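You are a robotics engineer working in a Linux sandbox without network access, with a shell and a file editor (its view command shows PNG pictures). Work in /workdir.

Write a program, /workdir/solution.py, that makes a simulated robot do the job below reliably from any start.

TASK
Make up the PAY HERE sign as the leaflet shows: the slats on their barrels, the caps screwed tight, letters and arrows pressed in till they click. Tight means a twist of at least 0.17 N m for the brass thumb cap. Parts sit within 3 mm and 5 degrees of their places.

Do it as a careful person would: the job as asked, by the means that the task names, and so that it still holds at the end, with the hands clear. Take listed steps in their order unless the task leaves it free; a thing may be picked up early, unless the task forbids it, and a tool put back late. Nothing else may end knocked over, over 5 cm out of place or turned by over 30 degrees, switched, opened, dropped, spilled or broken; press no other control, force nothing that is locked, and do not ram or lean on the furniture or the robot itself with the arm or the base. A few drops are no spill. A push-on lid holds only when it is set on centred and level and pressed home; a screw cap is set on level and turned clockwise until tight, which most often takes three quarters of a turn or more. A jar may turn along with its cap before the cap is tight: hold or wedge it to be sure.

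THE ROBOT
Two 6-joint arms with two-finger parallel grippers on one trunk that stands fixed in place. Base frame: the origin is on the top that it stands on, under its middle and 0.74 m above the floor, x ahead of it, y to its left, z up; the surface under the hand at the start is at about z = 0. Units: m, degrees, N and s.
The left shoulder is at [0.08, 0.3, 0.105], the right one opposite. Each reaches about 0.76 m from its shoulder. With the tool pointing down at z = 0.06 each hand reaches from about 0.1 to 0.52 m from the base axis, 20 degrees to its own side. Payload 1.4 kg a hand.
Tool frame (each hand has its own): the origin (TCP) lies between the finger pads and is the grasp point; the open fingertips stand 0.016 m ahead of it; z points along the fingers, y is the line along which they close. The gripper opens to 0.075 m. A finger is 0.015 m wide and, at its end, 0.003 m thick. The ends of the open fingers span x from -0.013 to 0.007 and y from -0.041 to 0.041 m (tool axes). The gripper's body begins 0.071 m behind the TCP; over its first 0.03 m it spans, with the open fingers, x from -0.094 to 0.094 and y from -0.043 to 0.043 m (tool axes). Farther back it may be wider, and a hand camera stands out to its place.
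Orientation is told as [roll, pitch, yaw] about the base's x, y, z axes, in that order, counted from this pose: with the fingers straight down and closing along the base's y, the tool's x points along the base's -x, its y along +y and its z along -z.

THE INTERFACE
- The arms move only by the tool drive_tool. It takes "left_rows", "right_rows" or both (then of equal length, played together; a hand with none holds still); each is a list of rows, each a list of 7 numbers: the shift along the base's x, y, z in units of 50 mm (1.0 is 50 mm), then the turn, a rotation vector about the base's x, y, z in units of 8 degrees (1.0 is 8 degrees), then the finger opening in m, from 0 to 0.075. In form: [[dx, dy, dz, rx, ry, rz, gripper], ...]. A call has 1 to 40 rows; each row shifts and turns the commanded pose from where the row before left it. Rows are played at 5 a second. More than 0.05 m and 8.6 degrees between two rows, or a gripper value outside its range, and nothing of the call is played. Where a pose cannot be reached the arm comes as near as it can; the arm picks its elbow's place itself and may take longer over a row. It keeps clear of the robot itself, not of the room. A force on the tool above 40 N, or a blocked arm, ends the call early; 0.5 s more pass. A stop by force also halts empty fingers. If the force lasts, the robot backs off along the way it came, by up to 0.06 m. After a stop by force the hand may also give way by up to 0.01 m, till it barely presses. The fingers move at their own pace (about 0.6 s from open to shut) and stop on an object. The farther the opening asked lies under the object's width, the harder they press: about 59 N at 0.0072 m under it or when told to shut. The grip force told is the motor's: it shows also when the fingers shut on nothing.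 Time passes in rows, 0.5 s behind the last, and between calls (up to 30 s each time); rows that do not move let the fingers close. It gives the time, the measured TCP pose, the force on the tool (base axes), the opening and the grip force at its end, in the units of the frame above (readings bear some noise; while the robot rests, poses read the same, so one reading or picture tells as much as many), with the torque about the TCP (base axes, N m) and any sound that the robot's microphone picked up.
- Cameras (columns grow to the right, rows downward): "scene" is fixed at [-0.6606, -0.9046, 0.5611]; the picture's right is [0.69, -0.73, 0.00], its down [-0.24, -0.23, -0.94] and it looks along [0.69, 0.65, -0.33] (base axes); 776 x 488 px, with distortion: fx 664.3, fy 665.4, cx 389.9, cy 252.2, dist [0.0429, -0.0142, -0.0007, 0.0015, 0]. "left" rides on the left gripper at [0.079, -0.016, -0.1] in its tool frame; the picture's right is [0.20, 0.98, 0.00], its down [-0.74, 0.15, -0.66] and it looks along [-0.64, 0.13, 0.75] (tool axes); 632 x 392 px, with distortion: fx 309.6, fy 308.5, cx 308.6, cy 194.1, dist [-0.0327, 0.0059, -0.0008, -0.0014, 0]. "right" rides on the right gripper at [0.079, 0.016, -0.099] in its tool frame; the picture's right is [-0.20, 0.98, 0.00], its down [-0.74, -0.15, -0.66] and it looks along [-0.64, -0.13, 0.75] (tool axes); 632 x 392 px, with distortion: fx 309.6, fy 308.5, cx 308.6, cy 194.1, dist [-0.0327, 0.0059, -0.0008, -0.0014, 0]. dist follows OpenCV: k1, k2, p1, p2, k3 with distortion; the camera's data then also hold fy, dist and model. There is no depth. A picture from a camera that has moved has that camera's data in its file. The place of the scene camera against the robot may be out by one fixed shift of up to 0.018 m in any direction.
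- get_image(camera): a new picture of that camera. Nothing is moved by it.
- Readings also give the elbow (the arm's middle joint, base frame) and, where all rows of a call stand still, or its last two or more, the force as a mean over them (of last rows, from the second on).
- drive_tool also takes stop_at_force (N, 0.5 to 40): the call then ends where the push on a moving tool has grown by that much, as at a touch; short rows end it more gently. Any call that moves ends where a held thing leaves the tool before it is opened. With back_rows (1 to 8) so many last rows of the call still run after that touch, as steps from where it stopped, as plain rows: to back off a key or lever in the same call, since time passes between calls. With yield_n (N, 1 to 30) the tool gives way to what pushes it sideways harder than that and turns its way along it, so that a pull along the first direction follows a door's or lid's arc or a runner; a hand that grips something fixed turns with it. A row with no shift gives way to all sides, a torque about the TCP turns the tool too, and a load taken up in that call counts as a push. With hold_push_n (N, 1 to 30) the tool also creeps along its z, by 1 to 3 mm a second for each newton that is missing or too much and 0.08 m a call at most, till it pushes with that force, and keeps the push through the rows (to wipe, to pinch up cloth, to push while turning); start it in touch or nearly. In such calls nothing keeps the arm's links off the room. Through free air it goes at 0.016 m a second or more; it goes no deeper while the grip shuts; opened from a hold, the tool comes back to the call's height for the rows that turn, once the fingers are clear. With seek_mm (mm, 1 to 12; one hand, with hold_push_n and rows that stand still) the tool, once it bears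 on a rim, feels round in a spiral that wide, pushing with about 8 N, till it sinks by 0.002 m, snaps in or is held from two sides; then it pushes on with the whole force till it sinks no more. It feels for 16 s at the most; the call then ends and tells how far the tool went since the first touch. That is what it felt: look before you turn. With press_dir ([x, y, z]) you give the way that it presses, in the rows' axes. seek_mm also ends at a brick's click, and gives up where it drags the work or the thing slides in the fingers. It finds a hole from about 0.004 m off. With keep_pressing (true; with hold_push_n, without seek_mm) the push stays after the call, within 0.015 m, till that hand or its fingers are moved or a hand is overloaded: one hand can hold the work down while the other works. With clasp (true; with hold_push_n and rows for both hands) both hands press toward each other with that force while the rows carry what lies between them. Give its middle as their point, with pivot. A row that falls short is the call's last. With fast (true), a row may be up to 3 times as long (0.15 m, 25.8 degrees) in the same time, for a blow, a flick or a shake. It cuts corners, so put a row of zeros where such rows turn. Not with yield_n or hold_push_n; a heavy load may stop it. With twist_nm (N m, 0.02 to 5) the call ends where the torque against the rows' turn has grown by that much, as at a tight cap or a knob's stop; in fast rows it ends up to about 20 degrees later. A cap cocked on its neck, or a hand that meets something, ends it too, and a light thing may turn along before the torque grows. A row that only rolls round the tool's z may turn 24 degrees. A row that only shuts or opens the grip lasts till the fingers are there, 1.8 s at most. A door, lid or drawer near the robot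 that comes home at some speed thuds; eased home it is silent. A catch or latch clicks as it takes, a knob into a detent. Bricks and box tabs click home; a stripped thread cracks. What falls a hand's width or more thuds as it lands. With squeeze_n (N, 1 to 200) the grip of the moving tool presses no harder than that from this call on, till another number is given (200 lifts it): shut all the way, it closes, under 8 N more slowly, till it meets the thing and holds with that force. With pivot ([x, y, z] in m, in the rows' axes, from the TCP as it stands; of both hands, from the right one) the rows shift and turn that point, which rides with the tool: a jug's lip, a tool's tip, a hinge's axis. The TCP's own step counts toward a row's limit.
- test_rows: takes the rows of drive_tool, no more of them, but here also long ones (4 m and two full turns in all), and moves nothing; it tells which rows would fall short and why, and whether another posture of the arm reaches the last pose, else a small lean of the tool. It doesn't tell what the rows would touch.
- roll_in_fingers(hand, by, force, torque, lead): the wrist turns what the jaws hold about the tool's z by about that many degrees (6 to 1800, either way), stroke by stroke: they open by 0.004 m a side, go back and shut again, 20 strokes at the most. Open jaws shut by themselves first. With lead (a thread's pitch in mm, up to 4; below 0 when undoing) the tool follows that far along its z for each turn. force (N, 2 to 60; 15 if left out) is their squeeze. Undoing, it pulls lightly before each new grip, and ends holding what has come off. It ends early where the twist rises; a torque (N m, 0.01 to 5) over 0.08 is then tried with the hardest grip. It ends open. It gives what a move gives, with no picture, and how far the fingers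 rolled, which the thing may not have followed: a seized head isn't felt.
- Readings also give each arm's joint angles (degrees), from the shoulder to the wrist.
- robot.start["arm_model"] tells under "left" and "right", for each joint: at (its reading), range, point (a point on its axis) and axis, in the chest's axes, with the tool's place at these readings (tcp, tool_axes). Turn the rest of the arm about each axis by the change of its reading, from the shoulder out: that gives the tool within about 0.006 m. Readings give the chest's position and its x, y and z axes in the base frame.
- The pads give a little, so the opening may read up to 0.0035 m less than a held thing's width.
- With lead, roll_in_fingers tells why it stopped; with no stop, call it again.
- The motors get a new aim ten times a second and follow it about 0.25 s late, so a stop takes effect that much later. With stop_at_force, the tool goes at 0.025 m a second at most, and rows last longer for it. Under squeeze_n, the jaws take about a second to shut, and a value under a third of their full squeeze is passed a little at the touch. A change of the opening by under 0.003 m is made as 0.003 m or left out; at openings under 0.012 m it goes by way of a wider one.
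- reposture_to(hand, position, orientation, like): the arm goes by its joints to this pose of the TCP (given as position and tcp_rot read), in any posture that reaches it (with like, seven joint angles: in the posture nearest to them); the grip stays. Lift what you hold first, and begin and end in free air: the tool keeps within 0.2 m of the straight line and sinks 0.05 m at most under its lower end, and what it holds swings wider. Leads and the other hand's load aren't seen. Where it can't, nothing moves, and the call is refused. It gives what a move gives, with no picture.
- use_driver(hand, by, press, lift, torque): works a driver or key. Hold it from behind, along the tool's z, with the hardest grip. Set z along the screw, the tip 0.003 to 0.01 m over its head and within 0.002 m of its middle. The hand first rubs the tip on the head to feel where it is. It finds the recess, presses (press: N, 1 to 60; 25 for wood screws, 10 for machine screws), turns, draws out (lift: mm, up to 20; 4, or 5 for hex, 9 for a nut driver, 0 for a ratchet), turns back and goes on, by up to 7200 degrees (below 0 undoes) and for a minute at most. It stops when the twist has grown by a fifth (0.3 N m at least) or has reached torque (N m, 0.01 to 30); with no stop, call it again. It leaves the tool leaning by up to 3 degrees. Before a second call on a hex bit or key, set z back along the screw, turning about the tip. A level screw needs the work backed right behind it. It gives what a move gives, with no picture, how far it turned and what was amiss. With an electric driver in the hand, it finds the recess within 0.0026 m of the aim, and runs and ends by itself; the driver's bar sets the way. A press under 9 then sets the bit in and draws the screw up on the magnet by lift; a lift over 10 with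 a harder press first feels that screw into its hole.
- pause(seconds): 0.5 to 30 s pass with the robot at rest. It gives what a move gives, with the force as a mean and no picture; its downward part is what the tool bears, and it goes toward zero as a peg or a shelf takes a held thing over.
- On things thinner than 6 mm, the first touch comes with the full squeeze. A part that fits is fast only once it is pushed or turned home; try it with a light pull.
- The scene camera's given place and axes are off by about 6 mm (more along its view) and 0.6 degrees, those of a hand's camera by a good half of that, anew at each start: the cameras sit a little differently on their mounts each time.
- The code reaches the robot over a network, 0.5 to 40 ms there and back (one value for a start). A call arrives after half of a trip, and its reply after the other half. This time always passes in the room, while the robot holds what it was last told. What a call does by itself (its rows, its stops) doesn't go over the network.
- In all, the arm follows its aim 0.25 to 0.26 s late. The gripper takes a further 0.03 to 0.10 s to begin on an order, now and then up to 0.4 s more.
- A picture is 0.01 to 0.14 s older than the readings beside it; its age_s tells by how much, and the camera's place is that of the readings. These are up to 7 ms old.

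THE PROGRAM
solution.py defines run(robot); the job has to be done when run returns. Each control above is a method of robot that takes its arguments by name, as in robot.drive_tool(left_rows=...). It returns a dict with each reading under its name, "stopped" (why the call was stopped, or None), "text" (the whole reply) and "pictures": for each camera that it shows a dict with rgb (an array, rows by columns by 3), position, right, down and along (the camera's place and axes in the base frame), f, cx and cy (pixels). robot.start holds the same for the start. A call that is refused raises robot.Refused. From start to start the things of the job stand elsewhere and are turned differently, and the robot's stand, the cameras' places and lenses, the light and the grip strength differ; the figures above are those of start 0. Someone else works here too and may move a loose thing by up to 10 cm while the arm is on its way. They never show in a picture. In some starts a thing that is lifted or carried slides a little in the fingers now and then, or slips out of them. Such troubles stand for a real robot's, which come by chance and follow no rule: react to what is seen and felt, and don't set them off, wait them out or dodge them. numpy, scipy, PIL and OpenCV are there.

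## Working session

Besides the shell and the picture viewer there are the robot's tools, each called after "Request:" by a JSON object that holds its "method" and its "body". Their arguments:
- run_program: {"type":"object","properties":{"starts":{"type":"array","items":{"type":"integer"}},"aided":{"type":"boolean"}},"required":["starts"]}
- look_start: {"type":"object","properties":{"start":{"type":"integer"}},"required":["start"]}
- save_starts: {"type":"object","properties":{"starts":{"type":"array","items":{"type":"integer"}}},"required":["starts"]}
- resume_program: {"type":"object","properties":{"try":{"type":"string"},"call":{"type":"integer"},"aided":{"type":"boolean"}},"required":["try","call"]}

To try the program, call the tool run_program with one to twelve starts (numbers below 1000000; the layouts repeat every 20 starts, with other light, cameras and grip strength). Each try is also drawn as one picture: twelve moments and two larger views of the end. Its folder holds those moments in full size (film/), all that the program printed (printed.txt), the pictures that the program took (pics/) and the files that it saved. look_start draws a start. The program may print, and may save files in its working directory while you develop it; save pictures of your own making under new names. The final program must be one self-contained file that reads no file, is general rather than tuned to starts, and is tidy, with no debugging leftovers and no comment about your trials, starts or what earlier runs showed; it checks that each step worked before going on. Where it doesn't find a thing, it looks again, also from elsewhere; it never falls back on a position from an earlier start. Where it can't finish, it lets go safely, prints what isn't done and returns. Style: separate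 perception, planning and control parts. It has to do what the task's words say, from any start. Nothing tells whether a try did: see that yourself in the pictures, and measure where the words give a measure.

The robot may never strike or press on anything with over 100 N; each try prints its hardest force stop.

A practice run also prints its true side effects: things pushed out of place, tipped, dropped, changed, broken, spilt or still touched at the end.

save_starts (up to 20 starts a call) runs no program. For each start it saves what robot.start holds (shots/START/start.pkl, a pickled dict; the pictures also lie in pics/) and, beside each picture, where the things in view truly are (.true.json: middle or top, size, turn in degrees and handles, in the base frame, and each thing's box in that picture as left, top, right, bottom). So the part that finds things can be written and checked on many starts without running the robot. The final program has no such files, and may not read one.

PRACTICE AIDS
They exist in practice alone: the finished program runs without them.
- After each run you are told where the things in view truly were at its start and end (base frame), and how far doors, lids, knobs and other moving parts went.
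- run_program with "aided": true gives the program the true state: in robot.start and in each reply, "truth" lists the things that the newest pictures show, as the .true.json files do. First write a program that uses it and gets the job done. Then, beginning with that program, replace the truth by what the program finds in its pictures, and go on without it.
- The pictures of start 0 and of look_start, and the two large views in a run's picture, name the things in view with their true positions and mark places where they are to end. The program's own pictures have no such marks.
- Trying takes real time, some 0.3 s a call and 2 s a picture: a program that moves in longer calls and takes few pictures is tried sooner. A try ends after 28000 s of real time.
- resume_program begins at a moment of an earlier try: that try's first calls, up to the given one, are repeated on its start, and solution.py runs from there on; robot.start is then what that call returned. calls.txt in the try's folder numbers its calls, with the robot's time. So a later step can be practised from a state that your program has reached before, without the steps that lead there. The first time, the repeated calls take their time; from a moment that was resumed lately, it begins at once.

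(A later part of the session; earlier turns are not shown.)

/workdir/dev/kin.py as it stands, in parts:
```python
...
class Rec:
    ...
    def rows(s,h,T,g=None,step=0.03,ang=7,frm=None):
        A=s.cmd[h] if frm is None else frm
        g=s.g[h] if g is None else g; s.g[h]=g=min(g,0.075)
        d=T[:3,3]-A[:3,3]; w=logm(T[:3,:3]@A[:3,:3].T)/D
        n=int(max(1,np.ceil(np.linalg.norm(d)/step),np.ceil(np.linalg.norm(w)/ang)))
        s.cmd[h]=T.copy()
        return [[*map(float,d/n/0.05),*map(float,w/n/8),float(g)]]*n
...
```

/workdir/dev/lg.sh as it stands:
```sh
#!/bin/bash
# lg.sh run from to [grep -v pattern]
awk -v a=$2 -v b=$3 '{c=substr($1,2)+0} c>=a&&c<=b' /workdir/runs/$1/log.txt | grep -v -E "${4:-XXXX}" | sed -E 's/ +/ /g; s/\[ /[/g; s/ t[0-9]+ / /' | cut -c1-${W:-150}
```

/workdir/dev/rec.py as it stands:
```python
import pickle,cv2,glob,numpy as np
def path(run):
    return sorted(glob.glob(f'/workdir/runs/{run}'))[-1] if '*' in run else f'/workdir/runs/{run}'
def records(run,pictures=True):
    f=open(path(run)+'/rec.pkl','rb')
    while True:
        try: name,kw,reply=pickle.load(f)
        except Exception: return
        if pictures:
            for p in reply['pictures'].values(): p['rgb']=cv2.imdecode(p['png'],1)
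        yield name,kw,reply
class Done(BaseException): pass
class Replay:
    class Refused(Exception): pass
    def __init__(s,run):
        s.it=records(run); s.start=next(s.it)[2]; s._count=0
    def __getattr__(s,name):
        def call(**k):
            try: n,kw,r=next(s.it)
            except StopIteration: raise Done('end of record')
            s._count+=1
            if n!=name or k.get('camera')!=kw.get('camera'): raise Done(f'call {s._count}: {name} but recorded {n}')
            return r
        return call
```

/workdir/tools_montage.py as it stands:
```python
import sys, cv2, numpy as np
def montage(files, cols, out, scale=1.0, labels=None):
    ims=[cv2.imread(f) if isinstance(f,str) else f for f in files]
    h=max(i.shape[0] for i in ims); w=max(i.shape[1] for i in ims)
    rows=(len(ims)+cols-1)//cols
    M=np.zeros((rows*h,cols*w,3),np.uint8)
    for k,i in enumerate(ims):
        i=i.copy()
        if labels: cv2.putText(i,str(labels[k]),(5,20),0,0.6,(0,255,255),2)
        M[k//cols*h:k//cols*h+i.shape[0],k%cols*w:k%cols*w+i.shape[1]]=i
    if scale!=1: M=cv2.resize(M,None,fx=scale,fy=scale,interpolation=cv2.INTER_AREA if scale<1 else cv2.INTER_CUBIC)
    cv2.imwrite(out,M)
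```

```bash
cd /workdir && W=170 dev/lg.sh 014_start10 636 662 | head -70; cat src/40_tracking.py
```

```text
c638 track oak (0.92, 0.35, 72) sur 6
c638 track walnut (0.92, 0.42, 55) sur 25
c638 track plate (1.0, 0.13, 29) sur 2
c638 in_fingers P (1.0, 17) None None
c638 feel P [0. -0. -0. 0.4 -0.3 0.3] w 42.70
c638 hover [-0.2 0.3 -0.6 -0.6 0. -0.3]
c639 sunk? [0.9 0.4 -0.5 0.2 -0.4 -0.3] [-0.4 -0.7] F [0.5 -1.6 3.5]
c640 sunk? [-0.7 0.6 -6.7 0.4 0.1 -0.1] [-6.6 -6.8] F [1.2 -0.5 1.2]
c641 pressed 18 [-1.7 1.1 -1.5 2.5 -1.6 -0.1] F [0.1 0. 15.3] False
c642 pressed 28 [-2. 0.7 -3.8 3.5 -2.3 -0.3] F [-2. -1.7 26.3] False
c643 SAID heard: snap
c644 track oak (1.0, 0.25, 55) sur 67
c644 track walnut (0.85, 0.42, 51) sur 40
c644 track plate (1.0, 0.12, 27) sur 5
c644 in_fingers P (0.98, 21) None None
c644 feel P [-0.5 -0.1 -0.1 -0.1 -0.5 -1. ] w 43.00
c644 pulled [0.3 0.3 -0.6 0.9 -0.3 0.6] F [-3.8 1.4 18.7]
c646 PLAN A [263. 331.3 24.4] slot 12 left cost 4.20 final tilt 10.00 w 44.00 
c648 track plate (0.17, 0.19, 7) sur 11
c648 measured A (1.0, 1.0, 0) [-0.5 1.8 0.3 0.8 0.1 0.5]
c650 track plate (0.2, 0.21, 9) sur 6
c650 measured A (1.0, 1.0, 0) [-0.1 0.1 0.2 0.5 -0.2 0.3]
c655 at grasp [0.2 -0.2 0.2 0.4 -0.1 0.2] F [-0.7 0.1 0.4]
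c656 gripped 42.80 of 44.00 [0.1 -0.2 0.2 0.4 -0.1 0.1] F [0. 1.1 0. ]
c658 track plate (0.15, 0.15, 5) sur 4
c658 in_fingers A (1.0, 15) None None
c658 feel A [0.3 0.6 -0.1 -1.2 -0.2 -0.9] w 42.80
c660 track oak (0.2, 0.31, 15) sur 7
c660 track walnut (0.15, 0.45, 10) sur 26
c660 track plate (0.15, 0.12, 4) sur 3
c660 in_fingers A (1.0, 17) None None
c660 feel A [0.2 0. -0.2 -0.2 0.3 -0.1] w 42.80
c660 SETBACK the plate is not where it was
c661 set down at [190. 120. 20. 0. 0. 0.]
# =====================================================================
# Perception: pictures, and fitting a model's edges to them
# =====================================================================

# Colour mixes that grow as an edge is crossed from the inside out; ANY takes every change.
RED_FALLS, RED_RISES, BLUE_FALLS = (-1, 0, 0), (1, 0, 0), (0, 0, -1)
REDNESS_FALLS, YELLOW_FALLS, ANY = (-0.7, 0.7, 0), (-0.5, -0.2, 0.7), (0, 0, 0)
LIGHT_RISES, LIGHT_FALLS = (0.33, 0.33, 0.33), (-0.33, -0.33, -0.33)
HIDDEN = 9.0


@dataclass
class Edges:
    """Points on a model's edges, with the edge's direction, its outside and its colour change."""
    points: np.ndarray
    along: np.ndarray
    outward: np.ndarray
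    mix: np.ndarray

    def __len__(self):
        return len(self.points)

    def __getitem__(self, keep):
        return Edges(self.points[keep], self.along[keep], self.outward[keep], self.mix[keep])

    def mixed(self, mix):
        return Edges(self.points, self.along, self.outward, np.broadcast_to(mix, self.points.shape))

    def placed(self, T):
        return Edges(apply(T, self.points), self.along @ T[:3, :3].T, self.outward @ T[:3, :3].T, self.mix)

    def facing(self, eye):
        """Which points have their side face turned to the eye."""
        sight = eye - self.points
        return np.sum(sight * self.outward, axis=1) / norm(sight)

    @staticmethod
    def join(parts):
        return Edges(*(np.vstack([getattr(p, name) for p in parts]) for name in ("points", "along", "outward", "mix")))


def line_edges(start, end, outward, spacing, mix, margin=0.0012):
    length = norm(end - start)
    margin = min(margin, length / 2)
    count = max(1, int((length - 2 * margin) / spacing + 1))
    along = (end - start) / length
    points = start + along * (margin + (np.arange(count)[:, None] + 0.5) / count * (length - 2 * margin))
    return Edges(points, *(np.tile(v, (count, 1)).astype(float) for v in (along, outward, mix)))


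def ring_edges(ring, z, spacing, mix, margin=0.0012):
    ring = at_height(ring, z)
    return Edges.join([line_edges(a, b, np.cross(b - a, (0, 0, 1)) / norm(b - a), spacing, mix, margin)
                       for a, b in zip(ring, np.roll(ring, -1, axis=0))])


def circle_edges(centre, z, radius, count, mix):
    outward = at_height(circle(1.0, count), 0)
    return Edges(outward * radius + (*centre, z), np.cross((0, 0, 1), outward), outward, np.tile(mix, (count, 1)))


def cylinder_sides(centre, top, bottom, radius, eye, mix):
    sight = eye[:2] - centre
    spread_angle = np.arccos(min(1.0, radius / max(norm(sight), 1e-6)))
    sides = []
    for sign in (-1, 1):
        outward = rz(np.arctan2(sight[1], sight[0]) + sign * spread_angle)[:, 0]
        sides.append(line_edges(outward * radius + (*centre, top), outward * radius + (*centre, bottom),
                                outward, 0.002, mix))
    return Edges.join(sides)


LETTER_EDGES = {kind: Edges.join([ring_edges(ring, 0, 0.0022, BLUE_FALLS) for ring in rings])
                for kind, rings in OUTLINES.items()}
SLAT_RIM = ring_edges(footprint("oak"), 0, 0.008, ANY, 0.003)
SLAT_HOLES = {slat: Edges.join([circle_edges(c, 0, PEG_HOLE_RADIUS, 8, RED_RISES) for c in peg_holes(slat)]
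                               + [circle_edges((x, 0), 0, END_HOLE_RADIUS, 14, RED_RISES) for x in (-STUD_X, STUD_X)])
              for slat in SLATS}
PLATE_RIM = ring_edges(footprint("plate"), 0, 0.006, RED_RISES, 0.004)
TOP_MARKS = [np.array([(-5.3, 71.8), (5.3, 71.8), (0, 82.8)]) * MM + (x, 0) for x in (-0.0196, 0.0196)]
PLATE_MARKS = Edges.join([ring_edges(mark, 0, 0.002, RED_FALLS, 0.002) for mark in TOP_MARKS])


@functools.lru_cache(maxsize=None)
def letter_mask(kind):
    mask = np.zeros((120, 120), np.uint8)
    return cv2.fillPoly(mask, [np.round(ring[:, ::-1] * 2000 + 60).astype(np.int32) for ring in OUTLINES[kind]], 1)


def rounded_edges(rim, z, inward, eye, radius=LETTER_ROUNDING):
    """Where the rounded edge at the height z shows as an outline; inward is the way along z into the body."""
    sight = eye - rim.points - (0, 0, z)
    angle = np.arctan2(np.abs(np.sum(sight * rim.outward, axis=1)), sight[:, 2])[:, None]
    shift = (np.cos(angle) - 1) * rim.outward + (1 - np.sin(angle)) * np.array([0, 0, inward])
    return replace(rim, points=rim.points + (0, 0, z) + radius * shift)


def outline_edges(kind, eye):
    """The edges by which a part stands out from whatever lies behind it, as in the fingers."""
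    if kind not in LETTERS:
        edges = model_edges(kind, eye)
        return edges.mixed(ANY) if kind in BRASS else edges
    rim = LETTER_EDGES[kind].mixed(REDNESS_FALLS if kind == "arrow" else ANY)
    side_pixels = rim.facing(eye) * LETTER_BODY * 310 / norm(eye)
    top, foot = rounded_edges(rim, 0, -1, eye), rounded_edges(rim, -LETTER_BODY, 1, eye)
    sight = (eye - foot.points)[:, :2] / (eye[2] + LETTER_BODY)
    way = (foot.points + rim.outward * 0.0012)[:, :2] + sight * np.linspace(0.2, 1.1, 5)[:, None, None] * LETTER_BODY
    cells = np.clip(np.round(way * 2000 + 60).astype(int), 0, 119)
    free = ~letter_mask(kind)[cells[..., 0], cells[..., 1]].any(axis=0)
    return Edges.join([top[side_pixels < 0.3], foot[free & (side_pixels > 3)]])


def model_edges(kind, eye):
    """The edges of a part that show from the point eye, given in the part's axes."""
    if kind == "arrow":
        rim = LETTER_EDGES[kind]
        facing = rim.facing(eye)
        foot = Edges(rim.points - (0, 0, LETTER_BODY), rim.along, rim.outward, rim.mix)
        return Edges.join([rim[facing < -0.02].mixed(REDNESS_FALLS), rim[facing > 0.15].mixed(RED_FALLS),
                           foot[facing > 0.15].mixed(REDNESS_FALLS)])
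    if kind in LETTERS:
        return LETTER_EDGES[kind]
    if kind in BRASS:
        radius, bevel = (BARREL_RADIUS, 0) if kind == "barrel" else (CAP_RADIUS, 0.0006)
        rim = circle_edges((0, 0), -bevel, radius - bevel / 2, 36, YELLOW_FALLS)
        foot = circle_edges((0, 0), bevel / 2 - HEIGHT[kind], radius, 36, YELLOW_FALLS)
        parts = [rim[rim.facing(eye) < 0], foot[foot.facing(eye) > 0.05],
                 cylinder_sides(np.zeros(2), -bevel, -HEIGHT[kind], radius, eye, YELLOW_FALLS)]
        if kind == "barrel":
            parts += [circle_edges((0, 0), 0, BORE_RADIUS, 20, RED_RISES), rim[rim.facing(eye) > 0.15].mixed(RED_FALLS)]
        return Edges.join(parts)
    if kind in SLATS:
        facing = SLAT_RIM.facing(eye)
        against_top = YELLOW_FALLS if kind == "oak" else ANY
        return Edges.join([SLAT_HOLES[kind], SLAT_RIM[facing < -0.01].mixed(against_top),
                           SLAT_RIM[facing > 0.45].mixed(RED_FALLS)])
    facing = PLATE_RIM.facing(eye)
    top, foot = (rounded_edges(PLATE_RIM, z, inward, eye, PLATE_ROUNDING) for z, inward in ((0, -1), (-HEIGHT[kind], 1)))
    studs = [circle_edges(stud, STUD_LENGTH, STUD_RADIUS - 0.0009, 12, BLUE_FALLS)
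             for stud in STUDS if norm(eye - (*stud, STUD_LENGTH)) < 0.22]
    return Edges.join([top[facing < -0.01], foot[facing > 0.05], PLATE_RIM[facing > 0.45].mixed((0, -1, 0)), PLATE_MARKS]
                      + studs)


def finger_edges(eye, opening):
    """The outline of both fingers, in the tool's axes."""
    parts = []
    for side in (-1, 1):
        outer = finger_points(FINGER_OUTER, side, opening)
        pad_shows = (eye[1] - side * opening / 2) * side < 0
        inner = finger_points(FINGER_BACK if pad_shows else FINGER_FRONT, side, opening)
        parts += [line_edges(a, b, (0, side, 0), 0.002, LIGHT_RISES, 0.002) for a, b in zip(outer[:2], outer[1:3])]
        if opening > 0.008:
            parts += [line_edges(a, b, (0, -side, 0), 0.003, LIGHT_RISES, 0.003) for a, b in zip(inner, inner[1:])]
        tip = finger_points([(FINGER_OUTER[0] + FINGER_FRONT[0]) / 2] * 3, side, opening)
        parts.append(Edges(tip, *(np.tile(v, (3, 1)) for v in ((0, 1.0, 0), (0, 0, 1.0), LIGHT_RISES))))
    edges = Edges.join(parts)
    return edges[edges.points[:, 2] > -0.045]


class View:
    """A hand camera's picture, with the arm's readings at that moment."""

    def __init__(self, hand, picture, opening, lag=0.0):
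        self.hand, self.opening, self.lag = hand, opening, lag
        self.rgb = np.asarray(picture["rgb"], np.uint8)
        self.focal = np.array([picture["f"], picture.get("fy", picture["f"])])
        self.centre = np.array([picture["cx"], picture["cy"]])
        self.dist = np.array(picture.get("dist", np.zeros(5)), float)
        axes = Rotation.from_matrix(np.c_[picture["right"], picture["down"], picture["along"]]).as_matrix()
        self.camera = pose(axes, picture["position"])   # as read; replaced by the estimate
        self.q = inverse(hand, self.camera @ inv(CAMERA_MOUNT[hand]))
        self.mount = CAMERA_MOUNT[hand]
        self.white = np.full(3, 150.0, np.float32)   # the table's colour

    def colours(self, blur):
        """The picture with the table's colour as 1."""
        return cv2.GaussianBlur(self.rgb / self.white, (0, 0), blur)

    @functools.lru_cache(maxsize=2)
    def slopes(self):
        smooth = self.colours(0.8) * 150
        return [cv2.Sobel(smooth, cv2.CV_32F, 1 - k, k, scale=1 / 8) for k in (0, 1)]

    @property
    def tool(self):
        return self.camera @ inv(self.mount)

    def project(self, points):
        """Pixels for points in the camera's axes; those far outside the picture stay outside."""
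        depth = np.maximum(points[..., 2], 0.005)
        x, y = points[..., 0] / depth, points[..., 1] / depth
        k1, k2, p1, p2 = self.dist[:4]
        r2 = np.minimum(x * x + y * y, 3.0)
        radial = 1 + k1 * r2 + k2 * r2 * r2
        xc, yc = np.clip(x, -2, 2), np.clip(y, -2, 2)
        u = x * radial + 2 * p1 * xc * yc + p2 * (r2 + 2 * xc * xc)
        v = y * radial + p1 * (r2 + 2 * yc * yc) + 2 * p2 * xc * yc
        return np.stack([u, v], axis=-1) * self.focal + self.centre

    def pixels(self, points):
        return self.project(apply(inv(self.camera), points))

    def ground(self, pixels, z):
        """The points at the height z that lie behind these pixels."""
        K = np.array([[self.focal[0], 0, self.centre[0]], [0, self.focal[1], self.centre[1]], [0, 0, 1]])
        plane = cv2.undistortPoints(np.asarray(pixels, float).reshape(-1, 1, 2), K, self.dist)[:, 0]
        rays = at_height(plane, 1) @ self.camera[:3, :3].T
        return self.camera[:3, 3] + rays * ((z - self.camera[2, 3]) / np.minimum(rays[:, 2], -0.05))[:, None]

    @staticmethod
    def sample(image, pixels, method=cv2.INTER_LINEAR, outside=0.0):
        """The image's values at an array of pixels."""
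        grid = pixels.reshape(-1, 2).astype(np.float32)
        count = len(grid)
        grid = np.vstack([grid, np.zeros((1024 - count % 1024, 2), np.float32)]).reshape(-1, 1024, 2)
        values = cv2.remap(image, grid, None, method, borderValue=outside)
        return values.reshape(-1, *image.shape[2:])[:count].reshape(pixels.shape[:-1] + image.shape[2:])

    def shows(self, cover, inside):
        """Which of these points, given in the camera's axes, nothing hides."""
        height = inside @ self.camera[2, :3] + self.camera[2, 3]
        over = self.sample(cover, self.project(inside), cv2.INTER_NEAREST, HIDDEN)
        return (over < height + 0.002) & (inside[..., 2] > 0.02)

    def change(self, pixels, normals, mix):
        """How fast the colour mix grows along the normals."""
        slope = sum(self.sample(image, pixels) * normals[..., k:k + 1] for k, image in enumerate(self.slopes()))
        return np.where(np.any(mix, axis=-1), np.sum(slope * mix, axis=-1), 0.5 * norm(slope))

    def blot(self, cover, inside, height, grow):
        if inside[:, 2].min() > 0.01:
            hull = cv2.convexHull(np.clip(self.project(inside), -3000, 3000).round().astype(np.int32))
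            cv2.fillConvexPoly(cover, hull, height)
            cv2.polylines(cover, [hull], True, height, 2 * grow + 1)

    def cover(self, bodies=(), grow=3):
        """For each pixel, the height of what stands in front: the gripper or one of these clouds of points."""
        cover = np.full(self.rgb.shape[:2], HIDDEN, np.float32)
        cover[3:-3, 3:-3] = -1
        for body in sorted(bodies, key=lambda points: points[:, 2].max()):
            self.blot(cover, apply(inv(self.camera), body), float(body[:, 2].max()), grow)
        cover[:3] = cover[-3:] = cover[:, :3] = cover[:, -3:] = HIDDEN
        tip = np.vstack([FINGER_OUTER[:2], FINGER_FRONT[:2], FINGER_BACK[:2]])
        root = np.vstack([FINGER_OUTER[1:], FINGER_FRONT[1:], FINGER_BACK[1:]])
        half = max(0.048, self.opening / 2 + 0.026)
        rack = [(x, y, z) for x in (0.0, 0.009) for y in (-half, half) for z in (-0.060, -0.09)]
        for piece in [finger_points(piece, side, self.opening) for piece in (tip, root) for side in (-1, 1)] + [rack]:
            self.blot(cover, apply(inv(self.mount), piece), HIDDEN, grow)
        return cover

    def trace(self, edges, X):
        """The pixels of a model's edges and their outward normals, for its pose X in the camera."""
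        pixels = self.project(apply(X, edges.points))
        along = self.project(apply(X, edges.points + edges.along * 1e-4)) - pixels
        outward = self.project(apply(X, edges.points + edges.outward * 1e-4)) - pixels
        normals = along[:, ::-1] * (1, -1) / np.maximum(norm(along), 1e-9)[:, None]
        return pixels, normals * np.where(np.sum(normals * outward, axis=1) < 0, -1, 1)[:, None]


@dataclass
class Fit:
    """A model's pose in the camera; the picture alone says weight @ change + misfit = 0."""
    X: np.ndarray
    weight: np.ndarray
    misfit: np.ndarray
    found: float      # share of the visible edge points that were met
    shown: float      # share of the edge points that are visible
    count: int
    scatter: float    # pixels
    strain: float     # how much picture and prior disagree


def edge_search(view, pixels, normals, mix, reach):
    """Offsets along the normals to the nearest clear edges, and their strengths."""
    offsets = np.arange(-reach - 0.5, reach + 0.6, 0.5)
    lines = pixels[:, None] + normals[:, None] * offsets[:, None]
    aside = normals[:, None, ::-1] * (1, -1)
    slope = sum(view.change(lines + k * aside, normals[:, None], mix[:, None]) for k in (-1, 0, 1)) / 3
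    before, here, after = slope[:, :-2], slope[:, 1:-1], slope[:, 2:]
    merit = np.where((here >= before) & (here > after), np.sqrt(np.maximum(here, 0)), 0)
    best = np.argmax(merit * np.exp(-0.5 * (offsets[1:-1] / reach) ** 2), axis=1)
    rows = np.arange(len(best))
    last = len(offsets) - 1
    low, peak, high = (slope[rows, np.clip(best + k, 0, last)] for k in (-1, 1, 3))
    fine = np.clip(0.5 * (low - high) / np.minimum(low - 2 * peak + high, -1e-6), -0.5, 0.5)
    return offsets[best + 1] + fine, merit[rows, best] ** 2


def fit_edges(view, edges_from, start, sigma, cover, reaches=(6, 3, 2, 1.5), prior=None):
    """Fits a model to the picture from the pose start; prior and sigma say what is known without it."""
    X, prior = start, start if prior is None else prior
    belief = np.diag(1 / sigma) if np.ndim(sigma) == 1 else np.linalg.cholesky(np.linalg.inv(sigma)).T
    belief = np.block([[belief, np.zeros((6, 1))], [np.zeros((1, 6)), 1 / 0.2]])
    for reach in reaches:
        edges = edges_from(inv(X)[:3, 3])
        pixels, normals = view.trace(edges, X)
        seen = view.shows(cover, apply(X, edges.points))
        if seen.sum() < 10:
            return None
        edges, pixels, normals = edges[seen], pixels[seen], normals[seen]
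        offset, strength = edge_search(view, pixels, normals, edges.mix, reach)
        clear = np.clip((strength - 0.8) / 2.5, 0, 1)
        target = pixels + normals * offset[:, None]
        noise = 0.25 * np.sqrt(max(1.0, clear.sum() / 40))
        bloom = 0.0
        for width in (reach, max(0.5 * reach, 0.9), max(0.35 * reach, 0.8)):
            inside = apply(X, edges.points)
            residual = np.sum(normals * (view.project(inside) - target), axis=1) + bloom
            pull = normals * view.focal / inside[:, 2:]
            pull = np.c_[pull, -np.sum(pull * inside[:, :2], axis=1) / inside[:, 2]] @ X[:3, :3]
            w = np.sqrt(clear) * np.clip(1 - (residual / (1.5 * width)) ** 2, 0, 1) / noise
            J = np.c_[pull, np.cross(edges.points, pull), np.ones(len(w))] * w[:, None]
            off = np.r_[difference(prior, X), bloom]
            change = -np.linalg.solve(J.T @ J + belief.T @ belief, J.T @ (residual * w) + belief.T @ belief @ off)
            X, bloom = X @ step(change[:6]), bloom + change[6]
    residual = residual + (J @ change) / np.maximum(w, 1e-9)
    rows = np.vstack([np.c_[J[:, 6], J[:, :6], residual * w], np.r_[belief[6, 6], np.zeros(6), belief[6, 6] * bloom]])
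    reduced = np.linalg.qr(rows, mode="r")[1:7, 1:]
    met = (clear > 0.2) & (np.abs(residual) < 0.9)
    scatter = float(np.sqrt(np.mean(residual[met] ** 2))) if met.any() else 9.0
    strain = float(np.sum(reduced[:, 6] ** 2) + np.sum((belief[:6, :6] @ difference(prior, X)) ** 2))
    return Fit(X, reduced[:, :6], reduced[:, 6], float(met.mean()), float(seen.mean()), int(met.sum()), scatter, strain)


def best_match(view, edges_from, candidates, cover, soft=5.0):
    """The candidate pose (in the camera) whose edges meet the picture's best, and its score from 0 to 1."""
    candidates = np.asarray(candidates)
    edges = edges_from(inv(candidates[len(candidates) // 2])[:3, 3])
    edges = edges[::max(1, len(edges) // 70)]
    turns, shifts = candidates[:, :3, :3].transpose(0, 2, 1), candidates[:, None, :3, 3]
    pixels, along, outward = (view.project(p @ turns + shifts) for p in (
        edges.points, edges.points + edges.along * 1e-4, edges.points + edges.outward * 1e-4))
    normals = (along - pixels)[..., ::-1] * (1, -1)
    normals /= np.maximum(norm(normals), 1e-9)[..., None]
    normals *= np.sign(np.sum(normals * (outward - pixels), axis=-1))[..., None]
    seen = view.shows(cover, edges.points @ turns + shifts)
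    merit = np.clip(np.tanh(view.change(pixels, normals, edges.mix) / soft), -0.3, 1)
    score = np.sum(merit * seen, axis=1) / np.maximum(seen.sum(axis=1), max(8, 0.7 * seen.sum(axis=1).max()))
    return candidates[np.argmax(score)], float(score.max())


def jiggled(T, shift, pace, yaws=(0.0,)):
    """Poses on a grid round T, shifted in its own plane and turned about its own z."""
    steps = np.arange(-round(shift / pace), round(shift / pace) + 1) * pace
    turned = np.array([T @ pose(rz(yaw)) for yaw in yaws])
    poses = np.repeat(turned[None], len(steps) ** 2, axis=0)
    poses[:, :, :3, 3] += (np.array(list(itertools.product(steps, steps))) @ T[:3, :2].T)[:, None]
    return poses.reshape(-1, 4, 4)
```

```bash
cd /workdir/dev && cat showc.py; python3 showc.py 2 1 -2 014_start10:648,658,660,690
```

```text
"""showc.py cols scale crop run:call run:call ... -> tmp/a.png ; crop=1 shows the finger region only; fits of that call are overlaid when crop<0"""
import sys,cv2,numpy as np,pickle
sys.path.insert(0,'/workdir')
from tools_montage import montage
from rec import *
from sol import *
cols,scale,crop=int(sys.argv[1]),float(sys.argv[2]),int(sys.argv[3]); want={}
items=[]
for a in sys.argv[4:]:
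    run,cs=a.split(':')
    for c in cs.split(','): items.append((run,int(c)))
got={}
for run in {r for r,_ in items}:
    cs={c for r,c in items if r==run}
    for i,(n,k,r) in enumerate(records(run,False)):
        if i in cs:
            if n!='get_image': print('no picture',run,i); continue
            got[run,i]=(k['camera'],r['pictures'][k['camera']])
def fits(run,c):
    f=open(path(run)+'/fits.pkl','rb')
    while True:
        try: x=pickle.load(f)
        except Exception: return
        if x[0]==c: yield x[1:]
ims=[];labels=[]
for it in items:
    if it not in got: continue
    h,p=got[it]; p['rgb']=cv2.imdecode(p['png'],1); im=cv2.resize(p['rgb'][...,::-1],None,fx=scale,fy=scale,interpolation=cv2.INTER_CUBIC)
    if crop<0:
        v=View(h,p,0.02)
        for kind,X in fits(*it):
            for u in v.project(apply(X,model_edges(kind,inv(X)[:3,3]).points)):
                if np.all(np.abs(u)<2000): cv2.circle(im,tuple(np.round((u+.5)*scale-.5).astype(int)),0 if scale<2.5 else 1,(255,0,255),-1)
    if abs(crop)==1: im=im[int(90*scale):int(250*scale),int(215*scale):int(405*scale)]
    ims.append(np.ascontiguousarray(im[::-1,::-1])); labels.append(f'{it[0][-2:]} c{it[1]}')
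montage(ims,cols,'/workdir/tmp/a.png',labels=labels,scale=1)
```

View /workdir/tmp/a.png

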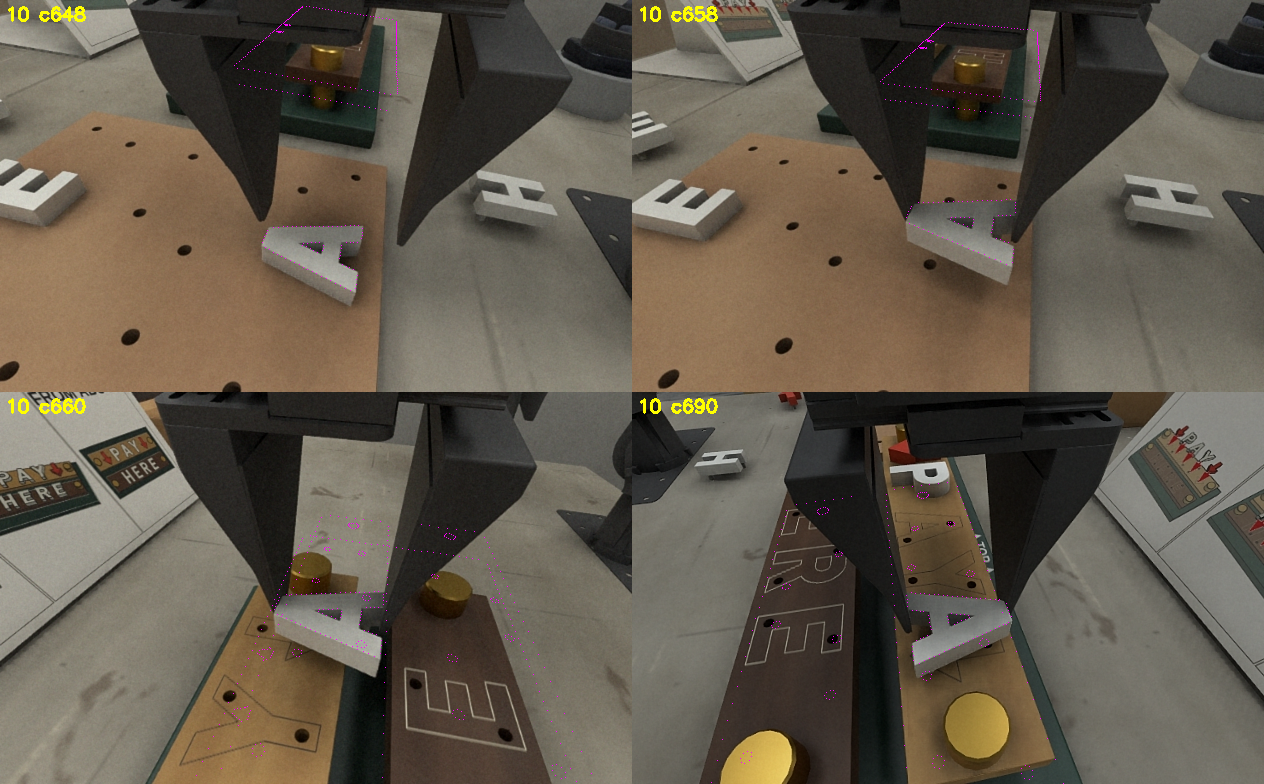

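```bash
cd /workdir/dev && cat tr.py moves.py; python3 moves.py 014 | cut -c1-200 | head -70
```

```text
"""tr.py RUN name a b: true poses of the things whose name holds this word, when they change"""
import sys
from rec import *
last=None
for i,(n,k,r) in enumerate(records(sys.argv[1],False)):
    if i>int(sys.argv[4]): break
    if i<int(sys.argv[3]): continue
    s=' '.join(f"{np.round(np.array(t['centre'])*1000).astype(int).tolist()}y{t['yaw']:.0f}t{t['tilt']}".replace(' ','') for t in r.get('truth') or [] if sys.argv[2] in t['name'])
    if s and s!=last: print(i,s); last=s
"""moves.py NNN [starts]: things whose true place changed while no hand was near them"""
import sys,glob
from rec import *
runs=sorted(glob.glob(f'/workdir/runs/{sys.argv[1]}_start*'),key=lambda d:int(d.split('start')[-1]))
names=set()
for d in runs:
    s=d.split('start')[-1]
    if len(sys.argv)>2 and s not in sys.argv[2:]: continue
    last={}; out=[]
    for i,(n,k,r) in enumerate(records(d.split('/')[-1],False)):
        tr=r.get('truth') or []
        by={}
        for t in tr: by.setdefault(t['name'],[]).append(t); names.add(t['name'])
        if 'left_position' in r: hands=np.array([r['left_position'],r['right_position']])
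        for nm,ts in by.items():
            if nm in('brass barrel','brass thumb cap','red arrow','e-shaped letter'):
                continue
            c=np.array(ts[0]['centre'])
            if nm in last:
                j,o,yaw,near=last[nm]
                dy=(ts[0]['yaw']-yaw+180)%360-180
                if np.linalg.norm(c-o)>0.008 and not (('slat' in nm or 'letter' in nm) and min(near,np.linalg.norm(hands-c,axis=1).min())<0.05):
                    out.append(f"{nm[:7]}@{j}-{i}:{np.round((c-o)*1000).astype(int).tolist()}/{dy:.0f}".replace(' ',''))
            last[nm]=(i,c,ts[0]['yaw'],np.linalg.norm(hands-c,axis=1).min())
    print(s,len(out),' '.join(out[:9]))
if len(sys.argv)==2: print(names)
10 3 oaksla@166-167:[90,-11,0]/0 oaksla@646-647:[19,87,0]/0 walnut@646-647:[18,87,0]/0
11 0 
12 0 
13 0 
14 0 
15 4 oaksla@853-854:[-10,-7,0]/-3 walnut@853-854:[-10,-3,0]/-3 p-shape@853-854:[-7,-6,0]/-3 y-shape@853-854:[-13,-6,0]/-3
16 8 oaksla@774-775:[3,9,0]/0 walnut@774-775:[3,8,0]/1 oaksla@804-805:[-1,19,0]/2 walnut@804-805:[-1,18,0]/2 walnut@901-902:[-140,30,0]/34 p-shape@901-902:[-181,63,1]/34 y-shape@901-902:[-78,-25,0]/-2
17 0 
18 0 
19 0 
{'oak slat', 'p-shaped letter', 'r-shaped letter', 'y-shaped letter', 'brass barrel', 'walnut slat', 'brass thumb cap', 'e-shaped letter', 'red arrow', 'h-shaped letter', 'a-shaped letter'}
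```

```bash
cd /workdir && W=130 dev/lg.sh 014_start10 661 690 'in_fingers|SAID' | head -50; echo; W=150 dev/lg.sh 014_start10 836 860 'in_fingers' | head -40
```

```text
c661 set down at [190. 120. 20. 0. 0. 0.]
c663 track oak (0.73, 0.14, 24) sur 175
c663 track walnut (0.74, 0.25, 32) sur 13
c663 track plate (0.81, 0.2, 35) sur 92
c663 feel A [-0.1 -0.1 0. 0.1 -0.4 -0.1] w 42.80
c666 down [-0.6 1.1 -0.6 0. 0.2 -0.4] F [-0.8 1.6 2.4]
c669 track oak (0.52, 0.12, 15) sur 6
c669 track walnut (0.62, 0.26, 28) sur 21
c669 track plate (1.0, 0.23, 50) sur 7
c669 measured A (1.0, 1.0, 3) [-6.5 -3.7 0.8 -1.2 1.1 -1.2]
c669 PLAN A [182.9 117.5 17.3] slot 12 right cost 0.38 final tilt 0.00 w 44.00 
c672 measured A (1.0, 1.0, 2) [1.2 -0.1 0.6 0.9 -1.6 0. ]
c674 measured A (0.99, 1.0, 4) [-1.4 -0.2 1. -0.1 -0.3 0.2]
c681 at grasp [-0.3 -1. -0.5 -0.2 -0.3 0.1] F [-1.1 -1.5 0. ]
c682 gripped 42.80 of 44.00 [-0.1 -1.3 -0.5 -0.1 -0.2 0. ] F [-0.8 -0.3 0. ]
c684 feel A [0.3 -0.5 0.3 0.6 -0.3 0.6] w 42.80
c686 track oak (0.36, 0.34, 30) sur 16
c686 track walnut (0.65, 0.48, 44) sur 27
c686 track plate (1.0, 0.12, 25) sur 1
c686 feel A [-0. -0.1 -0.1 0.2 -0.1 0.1] w 42.80
c686 hover [5.6 0.7 13.8 0.8 -0.1 -0.1]
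c690 track oak (0.31, 0.31, 24) sur 23
c690 track walnut (0.31, 0.47, 21) sur 64
c690 feel A [-0. 0. -0. 0. 0.3 0. ] w 42.80
c690 SETBACK the plate is not where it was

c837 down [-0.3 -0.8 -0.7 -0.2 0.1 0.1] F [-0.3 -0.4 4. ]
c840 track oak (0.21, 0.28, 16) sur 24
c840 track walnut (0.58, 0.36, 38) sur 47
c840 track plate (0.9, 0.27, 62) sur 4
c840 measured Y (0.5, 0.78, 4) [-4.6 2.3 0.3 5.1 -1. 0.4]
c840 SETBACK the Y is not where it was
c842 SEARCH {'Y'} left [-80. 4. 98. 80. 35. 110.] doubt 2682.92
c844 track oak (0.29, 0.5, 33) sur 5
c844 track walnut (0.5, 0.72, 51) sur 26
c844 track plate (0.55, 0.28, 29) sur 8
c844 SEARCH {'Y'} left [-60. 22. 78. 83. 0. 55.] doubt 1490.33
c846 track oak (0.32, 0.37, 27) sur 16
c846 track walnut (0.67, 0.5, 58) sur 5
c846 PLAN Y [216.9 38.2 18.1] slot 13 right cost 10.57 STAGED tilt 0.00 w 10.30 
c849 track walnut (0.62, 0.26, 23) sur 12
c849 track plate (0.69, 0.16, 24) sur 7
c849 measured Y (1.0, 1.0, 2) [0.4 0.6 -0.6 0.5 -0.7 0.2]
c851 track walnut (0.44, 0.24, 15) sur 14
c851 track plate (0.68, 0.12, 19) sur 5
c851 measured Y (0.95, 1.0, 0) [-0. -0.1 -0.3 -0.3 0.8 -0. ]
c855 at grasp [0. 0. 0. 0.3 0. 0. ] F [-0.3 -1. -0.2]
c856 gripped 9.00 of 10.30 [-0.2 0.6 -0. 0.1 -0.1 0. ] F [-0.5 0.6 0.3]
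c858 track walnut (0.42, 0.23, 14) sur 6
c858 track plate (0.67, 0.14, 22) sur 3
c858 feel Y [-0.7 -0.4 -1.1 0.1 -0.3 -0.2] w 9.00
c858 set down at [210. 20. 20. 0. 0. 180.]
c860 track walnut (0.6, 0.32, 32) sur 9
c860 track plate (0.42, 0.12, 11) sur 8
c860 feel Y [-0.1 -0.1 0.3 -0.5 0.3 0. ] w 9.00
```

```bash
cd /workdir && W=150 dev/lg.sh 014_start16 768 776 'in_fingers' | head -30; echo;  W=150 dev/lg.sh 014_start16 798 820 'in_fingers' | head -40; echo; W=150 dev/lg.sh 014_start16 886 907 'in_fingers' | head -50
```

```text
c768 sunk? [-0.6 -0.7 -2.4 -0. 0.1 0.2] [-2.4 -2.4] F [2.9 -2.2 2.7]
c769 sunk? [0.1 -0.8 -2.5 -0. -0.1 0.5] [-2.5 -2.4] F [-0.7 -0.6 3.1]
c770 sunk? [-0.5 -0.6 -2.3 -0. -0.3 0.2] [-2.3 -2.3] F [1.3 -1.3 3.7]
c771 sunk? [0.5 1.8 -7.6 0.1 -0. 0.4] [-7.6 -7.6] F [0.4 0.3 0.9]
c772 SAID heard: snap
c772 pressed 18 [2.2 0.9 -3.6 1.9 -2.3 0.4] F [4. -1.5 15.6] True
c774 PLAN P [499.2 413.3 19.8] slot 11 left cost 4.83 final tilt 10.00 w 44.00 
c775 SAID heard: pop
c776 measured P (1.0, 1.0, 5) [1.1 -2. 0.9 0.7 -0.2 0.1]

c798 sunk? [-0.5 1.5 -4. 0.8 -0.3 0.2] [-3.7 -4.2] F [0.4 -0.2 -0.6]
c799 pressed 18 [-0.9 0.9 0.1 2.4 -1.9 0.2] F [0.3 0.3 16. ] False
c800 pressed 28 [-0.8 0.8 -0.7 3.5 -3.2 0.2] F [-3.3 3.2 26.1] False
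c801 SAID heard: snap
c802 track oak (0.89, 0.39, 70) sur 28
c802 track walnut (0.85, 0.57, 66) sur 23
c802 feel P [-0.5 0. 0.1 0.4 -0.5 -0.3] w 43.00
c802 pulled [0.1 0.4 -0.3 0.2 -0.4 0.3] F [-4. 3.5 19.8]
c804 PLAN A [333.7 472.8 18.4] slot 12 left cost 4.50 final tilt 10.00 w 44.00 
c806 track plate (0.95, 0.26, 41) sur 81
c806 measured A (1.0, 1.0, 6) [0.5 -1.7 1.3 -0.2 0.7 0.5]
c808 track plate (0.97, 0.22, 36) sur 18
c808 measured A (1.0, 1.0, 1) [-0.7 0.2 0.5 0. -0. 0.1]
c814 at grasp [0.2 -0.4 0.3 -0.4 -0.2 0.1] F [0.8 0.1 0.2]
c815 gripped 42.90 of 44.00 [0.2 -0.8 0.1 -0.2 -0. -0. ] F [-0.2 0. -0.5]
c817 track plate (0.97, 0.2, 33) sur 5
c817 feel A [-0.7 0.6 0.2 0.5 0.3 -0.4] w 42.90
c817 route left spare -0.12
c819 track oak (0.16, 0.33, 12) sur 38
c819 track walnut (0.24, 0.49, 17) sur 10
c819 feel A [0.1 -0. -0. -0.5 -0.3 -0.2] w 42.90
c819 SETBACK the plate is not where it was
c820 set down at [170. 100. 20. 0. 0. 0.]

c887 at grasp [-0.2 -0.4 1.2 0.1 0.1 0.1] F [0.2 0.5 0.1]
c888 gripped 42.80 of 44.00 [0.1 0.9 0.7 -0. 0.1 -0. ] F [0.5 0.3 -0.6]
c890 track plate (0.94, 0.16, 31) sur 12
c890 feel A [0.4 -0.6 0.1 1. -0.1 0.5] w 42.80
c892 track oak (0.96, 0.34, 80) sur 53
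c892 track walnut (0.94, 0.44, 59) sur 73
c892 track plate (0.93, 0.13, 26) sur 29
c892 feel A [-0.3 0. 0.4 -0.5 -0.4 -0.2] w 42.80
c892 hover [0.6 -0.9 9.9 -1.5 -0.8 -0.2]
c896 track oak (0.87, 0.28, 61) sur 13
c896 track walnut (0.88, 0.45, 56) sur 61
c896 track plate (0.96, 0.12, 24) sur 24
c896 feel A [0.1 -0. -0.2 0.1 0. -0.1] w 42.80
c896 hover [-0.1 0.8 -0.6 0. 0.2 -0. ]
c897 sunk? [0.2 0.1 -5.2 0.3 0.1 -0. ] [-5.1 -5.3] F [0.8 1.5 -0.9]
c898 pressed 18 [0.2 0.1 -0.9 2.6 1.7 -0.3] F [-1.2 -0.5 15.5] False
c899 SAID heard: snap
c899 pressed 28 [0.3 -0.1 -3.5 3.6 2.8 -0. ] F [-2.3 -3.7 26.2] True
c901 PLAN Y [84.8 104.5 16.1] slot 13 right cost 4.81 final tilt 10.00 w 44.00 
c901 route right spare -0.20
c902 SAID heard: pop
c903 measured Y (0.14, 0.77, 2) [3. 0.9 -0.1 -1.8 -2.6 4.3]
c903 SETBACK the Y is not where it was
c904 SAID right hand out of reach, approached as far as the arm can: row 1 (row 1: joint 4 at its end (1 is at the shoulder); short by 0.0 m and 4.0 d
c905 SAID right hand out of reach, approached as far as the arm can: row 1 (row 1: joint 4 at its end (1 is at the shoulder); short by 0.039 m and 2.0
c905 PLAN Y [7.1 81.1 18.8] slot 13 left cost 13.48 STAGED tilt 0.00 w 44.00 
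c906 SAID right hand out of reach, approached as far as the arm can: row 1 (row 1: joint 4 at its end (1 is at the shoulder); short by 0.035 m and 7.0
c906 SETBACK the way was blocked
```

```bash
cd /workdir/dev && cat > calls.py <<'E'
"""calls.py RUN a b: the calls with the readings of the hand that moved"""
import sys
from rec import *
np.set_printoptions(precision=1,suppress=True,linewidth=200)
for i,(n,k,r) in enumerate(records(sys.argv[1],False)):
    if i>int(sys.argv[3]): break
    if i<int(sys.argv[2]): continue
    if n=='get_image': print(i,'pic',k['camera']); continue
    h='left' if 'left_rows' in k else 'right'; rows=np.array(k[h+'_rows']); o={a:b for a,b in k.items() if 'rows' not in a and a!='press_dir'}
    print(i,h[0],len(rows),'d',np.round(rows[:,:3].sum(0)*50).astype(int),np.round(rows[:,3:6].sum(0)*8).astype(int),f'g{rows[-1,6]*1000:.0f}',o or '','->',np.round(np.array(r[h+'_position'])*1000).astype(int),np.round(r[h+'_tcp_rot']).astype(int),f"w{r[h+'_width']*1000:.1f} gf{r[h+'_grasp_force']:.0f}",'F',np.round(r[h+'_ft_force']).astype(int),r.get('heard',''),(r['stopped'] or '')[:40])
E
python3 calls.py 014_start16 770 776; python3 calls.py 014_start16 799 806; python3 calls.py 014_start16 897 903; python3 tr.py 014_start16 oak 765 905 | head -20
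```

```text
770 l 13 d [0 0 0] [0 0 0] g0  -> [364  53  77] [2 1 0] w10.9 gf59 F [ 1 -1  4]  
771 l 13 d [0 0 0] [0 0 0] g0  -> [366  51  72] [2 1 0] w10.9 gf60 F [0 0 1]  
772 l 14 d [0 0 0] [0 0 0] g0 {'hold_push_n': 18} -> [366  50  67] [ 0 -1  0] w10.9 gf59 F [ 4 -2 16] snap 
773 l 1 d [0 0 0] [0 0 0] g26  -> [367  47  66] [-1 -1  0] w26.0 gf0 F [ 0 -2 14]  
774 l 6 d [ 0  0 35] [0 0 0] g26  -> [366  52  69] [1 1 0] w26.0 gf0 F [-1  2 -1]  
775 l 13 d [111 362   8] [ 0 -7 -5] g58  -> [475 417  75] [ 2 -6 -6] w58.0 gf0 F [-3 -1 -2] pop 
776 pic left
799 l 14 d [0 0 0] [0 0 0] g0 {'hold_push_n': 18} -> [358  26  69] [  2 -10 -88] w42.9 gf59 F [ 0  0 16]  
800 l 14 d [0 0 0] [0 0 0] g0 {'hold_push_n': 28} -> [358  26  67] [  4 -11 -88] w43.0 gf58 F [-3  3 26]  
801 l 5 d [ 0 -1 10] [3 4 0] g0  -> [358  25  67] [  1  -8 -88] w43.0 gf60 F [-4  4 20] snap 
802 pic left
803 l 1 d [0 0 0] [0 0 0] g58  -> [363  23  66] [  1  -8 -88] w57.9 gf0 F [-1  2 20]  
804 l 5 d [ 5 -1 24] [ 0 -1  0] g58  -> [364  23  67] [  0  -7 -88] w58.0 gf0 F [-3  3  9]  
805 l 15 d [-41 444   4] [ -9 -10  52] g58  -> [320 466  42] [  2 -20 -37] w57.9 gf0 F [1 0 0]  
806 pic left
897 r 5 d [-1  0 -8] [0 0 0] g0  -> [358 -26  71] [ 2 -7 91] w42.8 gf59 F [ 1  2 -1]  
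898 r 14 d [0 0 0] [0 0 0] g0 {'hold_push_n': 18} -> [358 -26  67] [ 0 -8 91] w42.8 gf58 F [-1  0 16]  
899 r 14 d [0 0 0] [0 0 0] g0 {'hold_push_n': 28} -> [358 -26  64] [-1 -9 91] w42.9 gf59 F [-2 -4 26] snap 
900 r 1 d [0 0 0] [0 0 0] g58  -> [363 -25  64] [-2 -9 91] w57.8 gf0 F [-2 -3 27]  
901 r 6 d [ 0  0 35] [0 0 0] g58  -> [364 -25  66] [-1 -8 91] w57.8 gf0 F [-1 -4 10]  
902 r 12 d [-279  119   13] [-16  -4  57] g58  -> [81 66 81] [ 10  12 148] w57.1 gf0 F [ -1 -11  11] pop 
903 pic right
765 [353,-49,44]y-90t0
775 [356,-40,44]y-90t0
805 [355,-21,44]y-88t0
902 [201,50,44]y-54t0
```

```bash
cd /workdir/dev && python3 - <<'E'
from rec import *
for i,(n,k,r) in enumerate(records('014_start16',False)):
    if i in (772,899): print([ (a,b) for a,b in r.items() if not a.startswith(('left','right','truth','pictures','text','chest'))]); print([l[:200] for l in r['text'].splitlines() if not l.startswith(('left','right','truth','chest'))])
E
grep -n "def rise" -A8 ../tmp/src_012/80_skills.py; grep -n "def press" -A8 ../tmp/src_012/70_arms.py; grep -n "def release" -A10 ../tmp/src_012/80_skills.py
for s in 10 11 12 15 16 17 19; do grep -c "pop" ../runs/014_start$s/log.txt; done; python3 calls.py 014_start14 198 207; W=170 ./lg.sh 014_start14 195 210 in_fing
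```

```text
[('stopped', None), ('t', 1176.8), ('heard', 'snap')]
['t: 1176.8', 'heard: snap']
[('stopped', None), ('t', 1361.2), ('heard', 'snap')]
['t: 1361.2', 'heard: snap']
57:    def rise(self, height):
58-        arm = self.arm
59-        arm.go(raised(arm.pose, 0.015), self.planner.reachable_above(arm.hand, arm.pose, height, arm.opening), pace=0.008)
60-
61-    # ----- looking
62-
63-    def look(self):
64-        view = self.arm.picture()
65-        self.world.take_in(view, [apply(self.hold.inside, corners(self.hold.part.kind))] if self.hold else [])
109:    def press(self, force, rows):
110-        """Creeps straight down till the tool pushes with this force."""
111-        self.drive([], hold=rows, hold_push_n=force, press_dir=[0, 0, -1])
112-
113-    def grip(self, opening):
114-        self.drive([], opening, hold=1, pushing=self.origin is not self.read)
115-
116-
139:    def release(self, T):
140-        """Lets go of the part, which should then have the pose T, and draws the hand back."""
141-        hold, self.hold = self.hold, None
142-        hold.part.pose, hold.part.quality = T, 0.9
143-        self.world.add(hold.part)
144-        self.arm.grip(hold.grasp.opening)
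145-        self.rise(0.045 if hold.part.kind == "barrel" else 0.035)
146-
147-    def set_down(self):
148-        """Puts the part where it can best be taken for its slot."""
149-        arm, hold, kind = self.arm, self.hold, self.hold.part.kind
0
2
0
0
2
0
0
198 l 3 d [  0   2 -10] [ 0 -1  0] g0  -> [279 163  80] [ -3 -18 -90] w55.3 gf56 F [ 2 -2  0]  
199 pic left
200 l 7 d [  0  -1 -13] [ 0 -1  0] g0  -> [280 163  68] [ -2 -19 -90] w55.3 gf57 F [ 0  0 -1]  
201 pic left
202 l 7 d [ -1  -6 -16] [0 0 0] g0  -> [279 160  63] [ -1 -18 -90] w55.3 gf57 F [0 3 9]  
203 l 8 d [0 0 0] [0 0 0] g0 {'hold_push_n': 12} -> [279 160  62] [ -1 -18 -90] w55.3 gf57 F [ 0  2 12]  
204 l 1 d [0 0 0] [0 0 0] g70  -> [280 157  53] [  0 -18 -91] w70.3 gf0 F [0 0 1]  
205 l 6 d [ 0  0 35] [0 0 0] g70  -> [281 157  82] [ -1 -18 -90] w70.3 gf0 F [-1  0 -1]  
206 pic left
207 l 22 d [-116  293   23] [ 12  24 144] g70  -> [165 448 108] [ 0  4 55] w70.3 gf0 F [ 0 -1 -1]  
c195 track plate (1.0, 0.22, 53) sur 1
c195 feel walnut [-0.5 0.3 0.2 0.4 0.1 -0.2] w 55.30
c195 route left spare -0.02
c197 track oak (0.91, 0.39, 61) sur 4
c197 track plate (0.79, 0.13, 22) sur 8
c197 feel walnut [0.1 0. 0.1 0.1 -0. -0. ] w 55.30
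c197 hover [2.2 -0.3 9.5 -1.1 0.1 0.3]
c199 track oak (0.99, 0.38, 66) sur 3
c199 track plate (0.81, 0.12, 22) sur 26
c199 feel walnut [0.1 0.1 -0.2 -0. 0. 0. ] w 55.30
c199 hover [0. -1. -0.2 -0.7 -0. -0.2]
c201 track oak (0.98, 0.37, 64) sur 2
c201 track plate (0.96, 0.12, 26) sur 97
c201 feel walnut [-0. -0. -0. -0. -0. 0.] w 55.30
c201 sunk? [-5.8 0.2 -7.2 -0. -0.4 0.1] [-8.2 -6.3] F [0.5 -0.3 -1.4]
c203 lowered [-4.1 0.7 7.7 0.7 -0.2 0.2] F [-0.1 2.4 12.1]
c206 track oak (0.99, 0.38, 66) sur 17
c206 track walnut (0.85, 0.67, 103) sur 20
c206 track plate (0.77, 0.14, 23) sur 8
c206 route left spare -0.12
c207 END ['walnut', 'cap', 'cap', 'cap', 'cap', 'arrow', 'P', 'A', 'Y', 'arrow', 'H', 'E', 'R', 'E']
```

```bash
cd /workdir/dev && python3 tr.py 014_start14 slat 197 207 | cut -c1-150; python3 tr.py 014_start18 slat 225 240 | cut -c1-150;  python3 calls.py 014_start18 230 238; W=170 ./lg.sh 014_start18 228 240 'in_fing|track'; python3 showc.py 2 1 -2 014_start14:199,201,206 014_start18:238
```

```text
197 [353,149,44]y-90t0 [276,149,79]y-90t1
198 [353,149,44]y-90t0 [276,151,69]y-90t0
200 [353,149,44]y-90t0 [277,151,57]y-90t1
202 [353,149,44]y-90t0 [277,149,52]y-90t1
204 [353,149,44]y-90t0 [277,149,52]y-90t0
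225 [353,151,44]y-90t0 [276,151,77]y-90t0
226 [353,151,44]y-90t0 [276,151,71]y-90t0
227 [353,151,44]y-90t0 [277,151,70]y-90t0
228 [353,151,44]y-90t0 [276,151,70]y-90t0
232 [353,151,44]y-90t0 [277,150,57]y-90t0
234 [353,151,44]y-90t0 [277,151,52]y-90t0
236 [353,151,44]y-90t0 [277,151,52]y-90t2
230 l 2 d [0 0 0] [0 0 0] g0  -> [275 162  84] [ -2   2 -87] w55.4 gf54 F [-1 -1 -1]  
231 pic left
232 l 7 d [  0   0 -13] [0 0 0] g0  -> [276 161  70] [ -2   2 -87] w55.4 gf54 F [0 0 0]  
233 pic left
234 l 6 d [  0   0 -16] [0 0 0] g0  -> [276 162  66] [ -2   2 -87] w55.4 gf54 F [ 1 -1  8]  
235 l 8 d [0 0 0] [0 0 0] g0 {'hold_push_n': 12} -> [276 162  65] [ -2   2 -86] w55.4 gf54 F [ 2 -2 11]  
236 l 1 d [0 0 0] [0 0 0] g70  -> [277 162  55] [ -2   2 -86] w70.4 gf0 F [0 0 1]  
237 l 6 d [ 0  0 35] [0 0 0] g70  -> [276 162  86] [ -2   2 -87] w70.4 gf0 F [-1  0 -1]  
238 pic left
c229 feel walnut [0. -0. -0.1 -0. 0. -0. ] w 55.40
c229 hover [-0.8 -0.6 -0.1 0.1 -0.1 0.1]
c231 feel walnut [-0. 0. -0. -0. -0. 0.] w 55.40
c231 hover [-0.8 -0.6 -0.2 0.2 -0. 0.1]
c233 feel walnut [-0.1 0.1 0.2 -0.1 -0.1 0. ] w 55.40
c233 sunk? [0.5 0.3 -8.5 0.4 -0.2 0.2] [-9. -8.1] F [0.4 -0.5 -0.5]
c235 lowered [0.4 0.8 6.5 0.6 -0.2 0.2] F [1.8 -1.7 10.6]
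c239 END ['walnut', 'cap', 'cap', 'cap', 'cap', 'arrow', 'P', 'A', 'Y', 'arrow', 'H', 'E', 'R', 'E']
```

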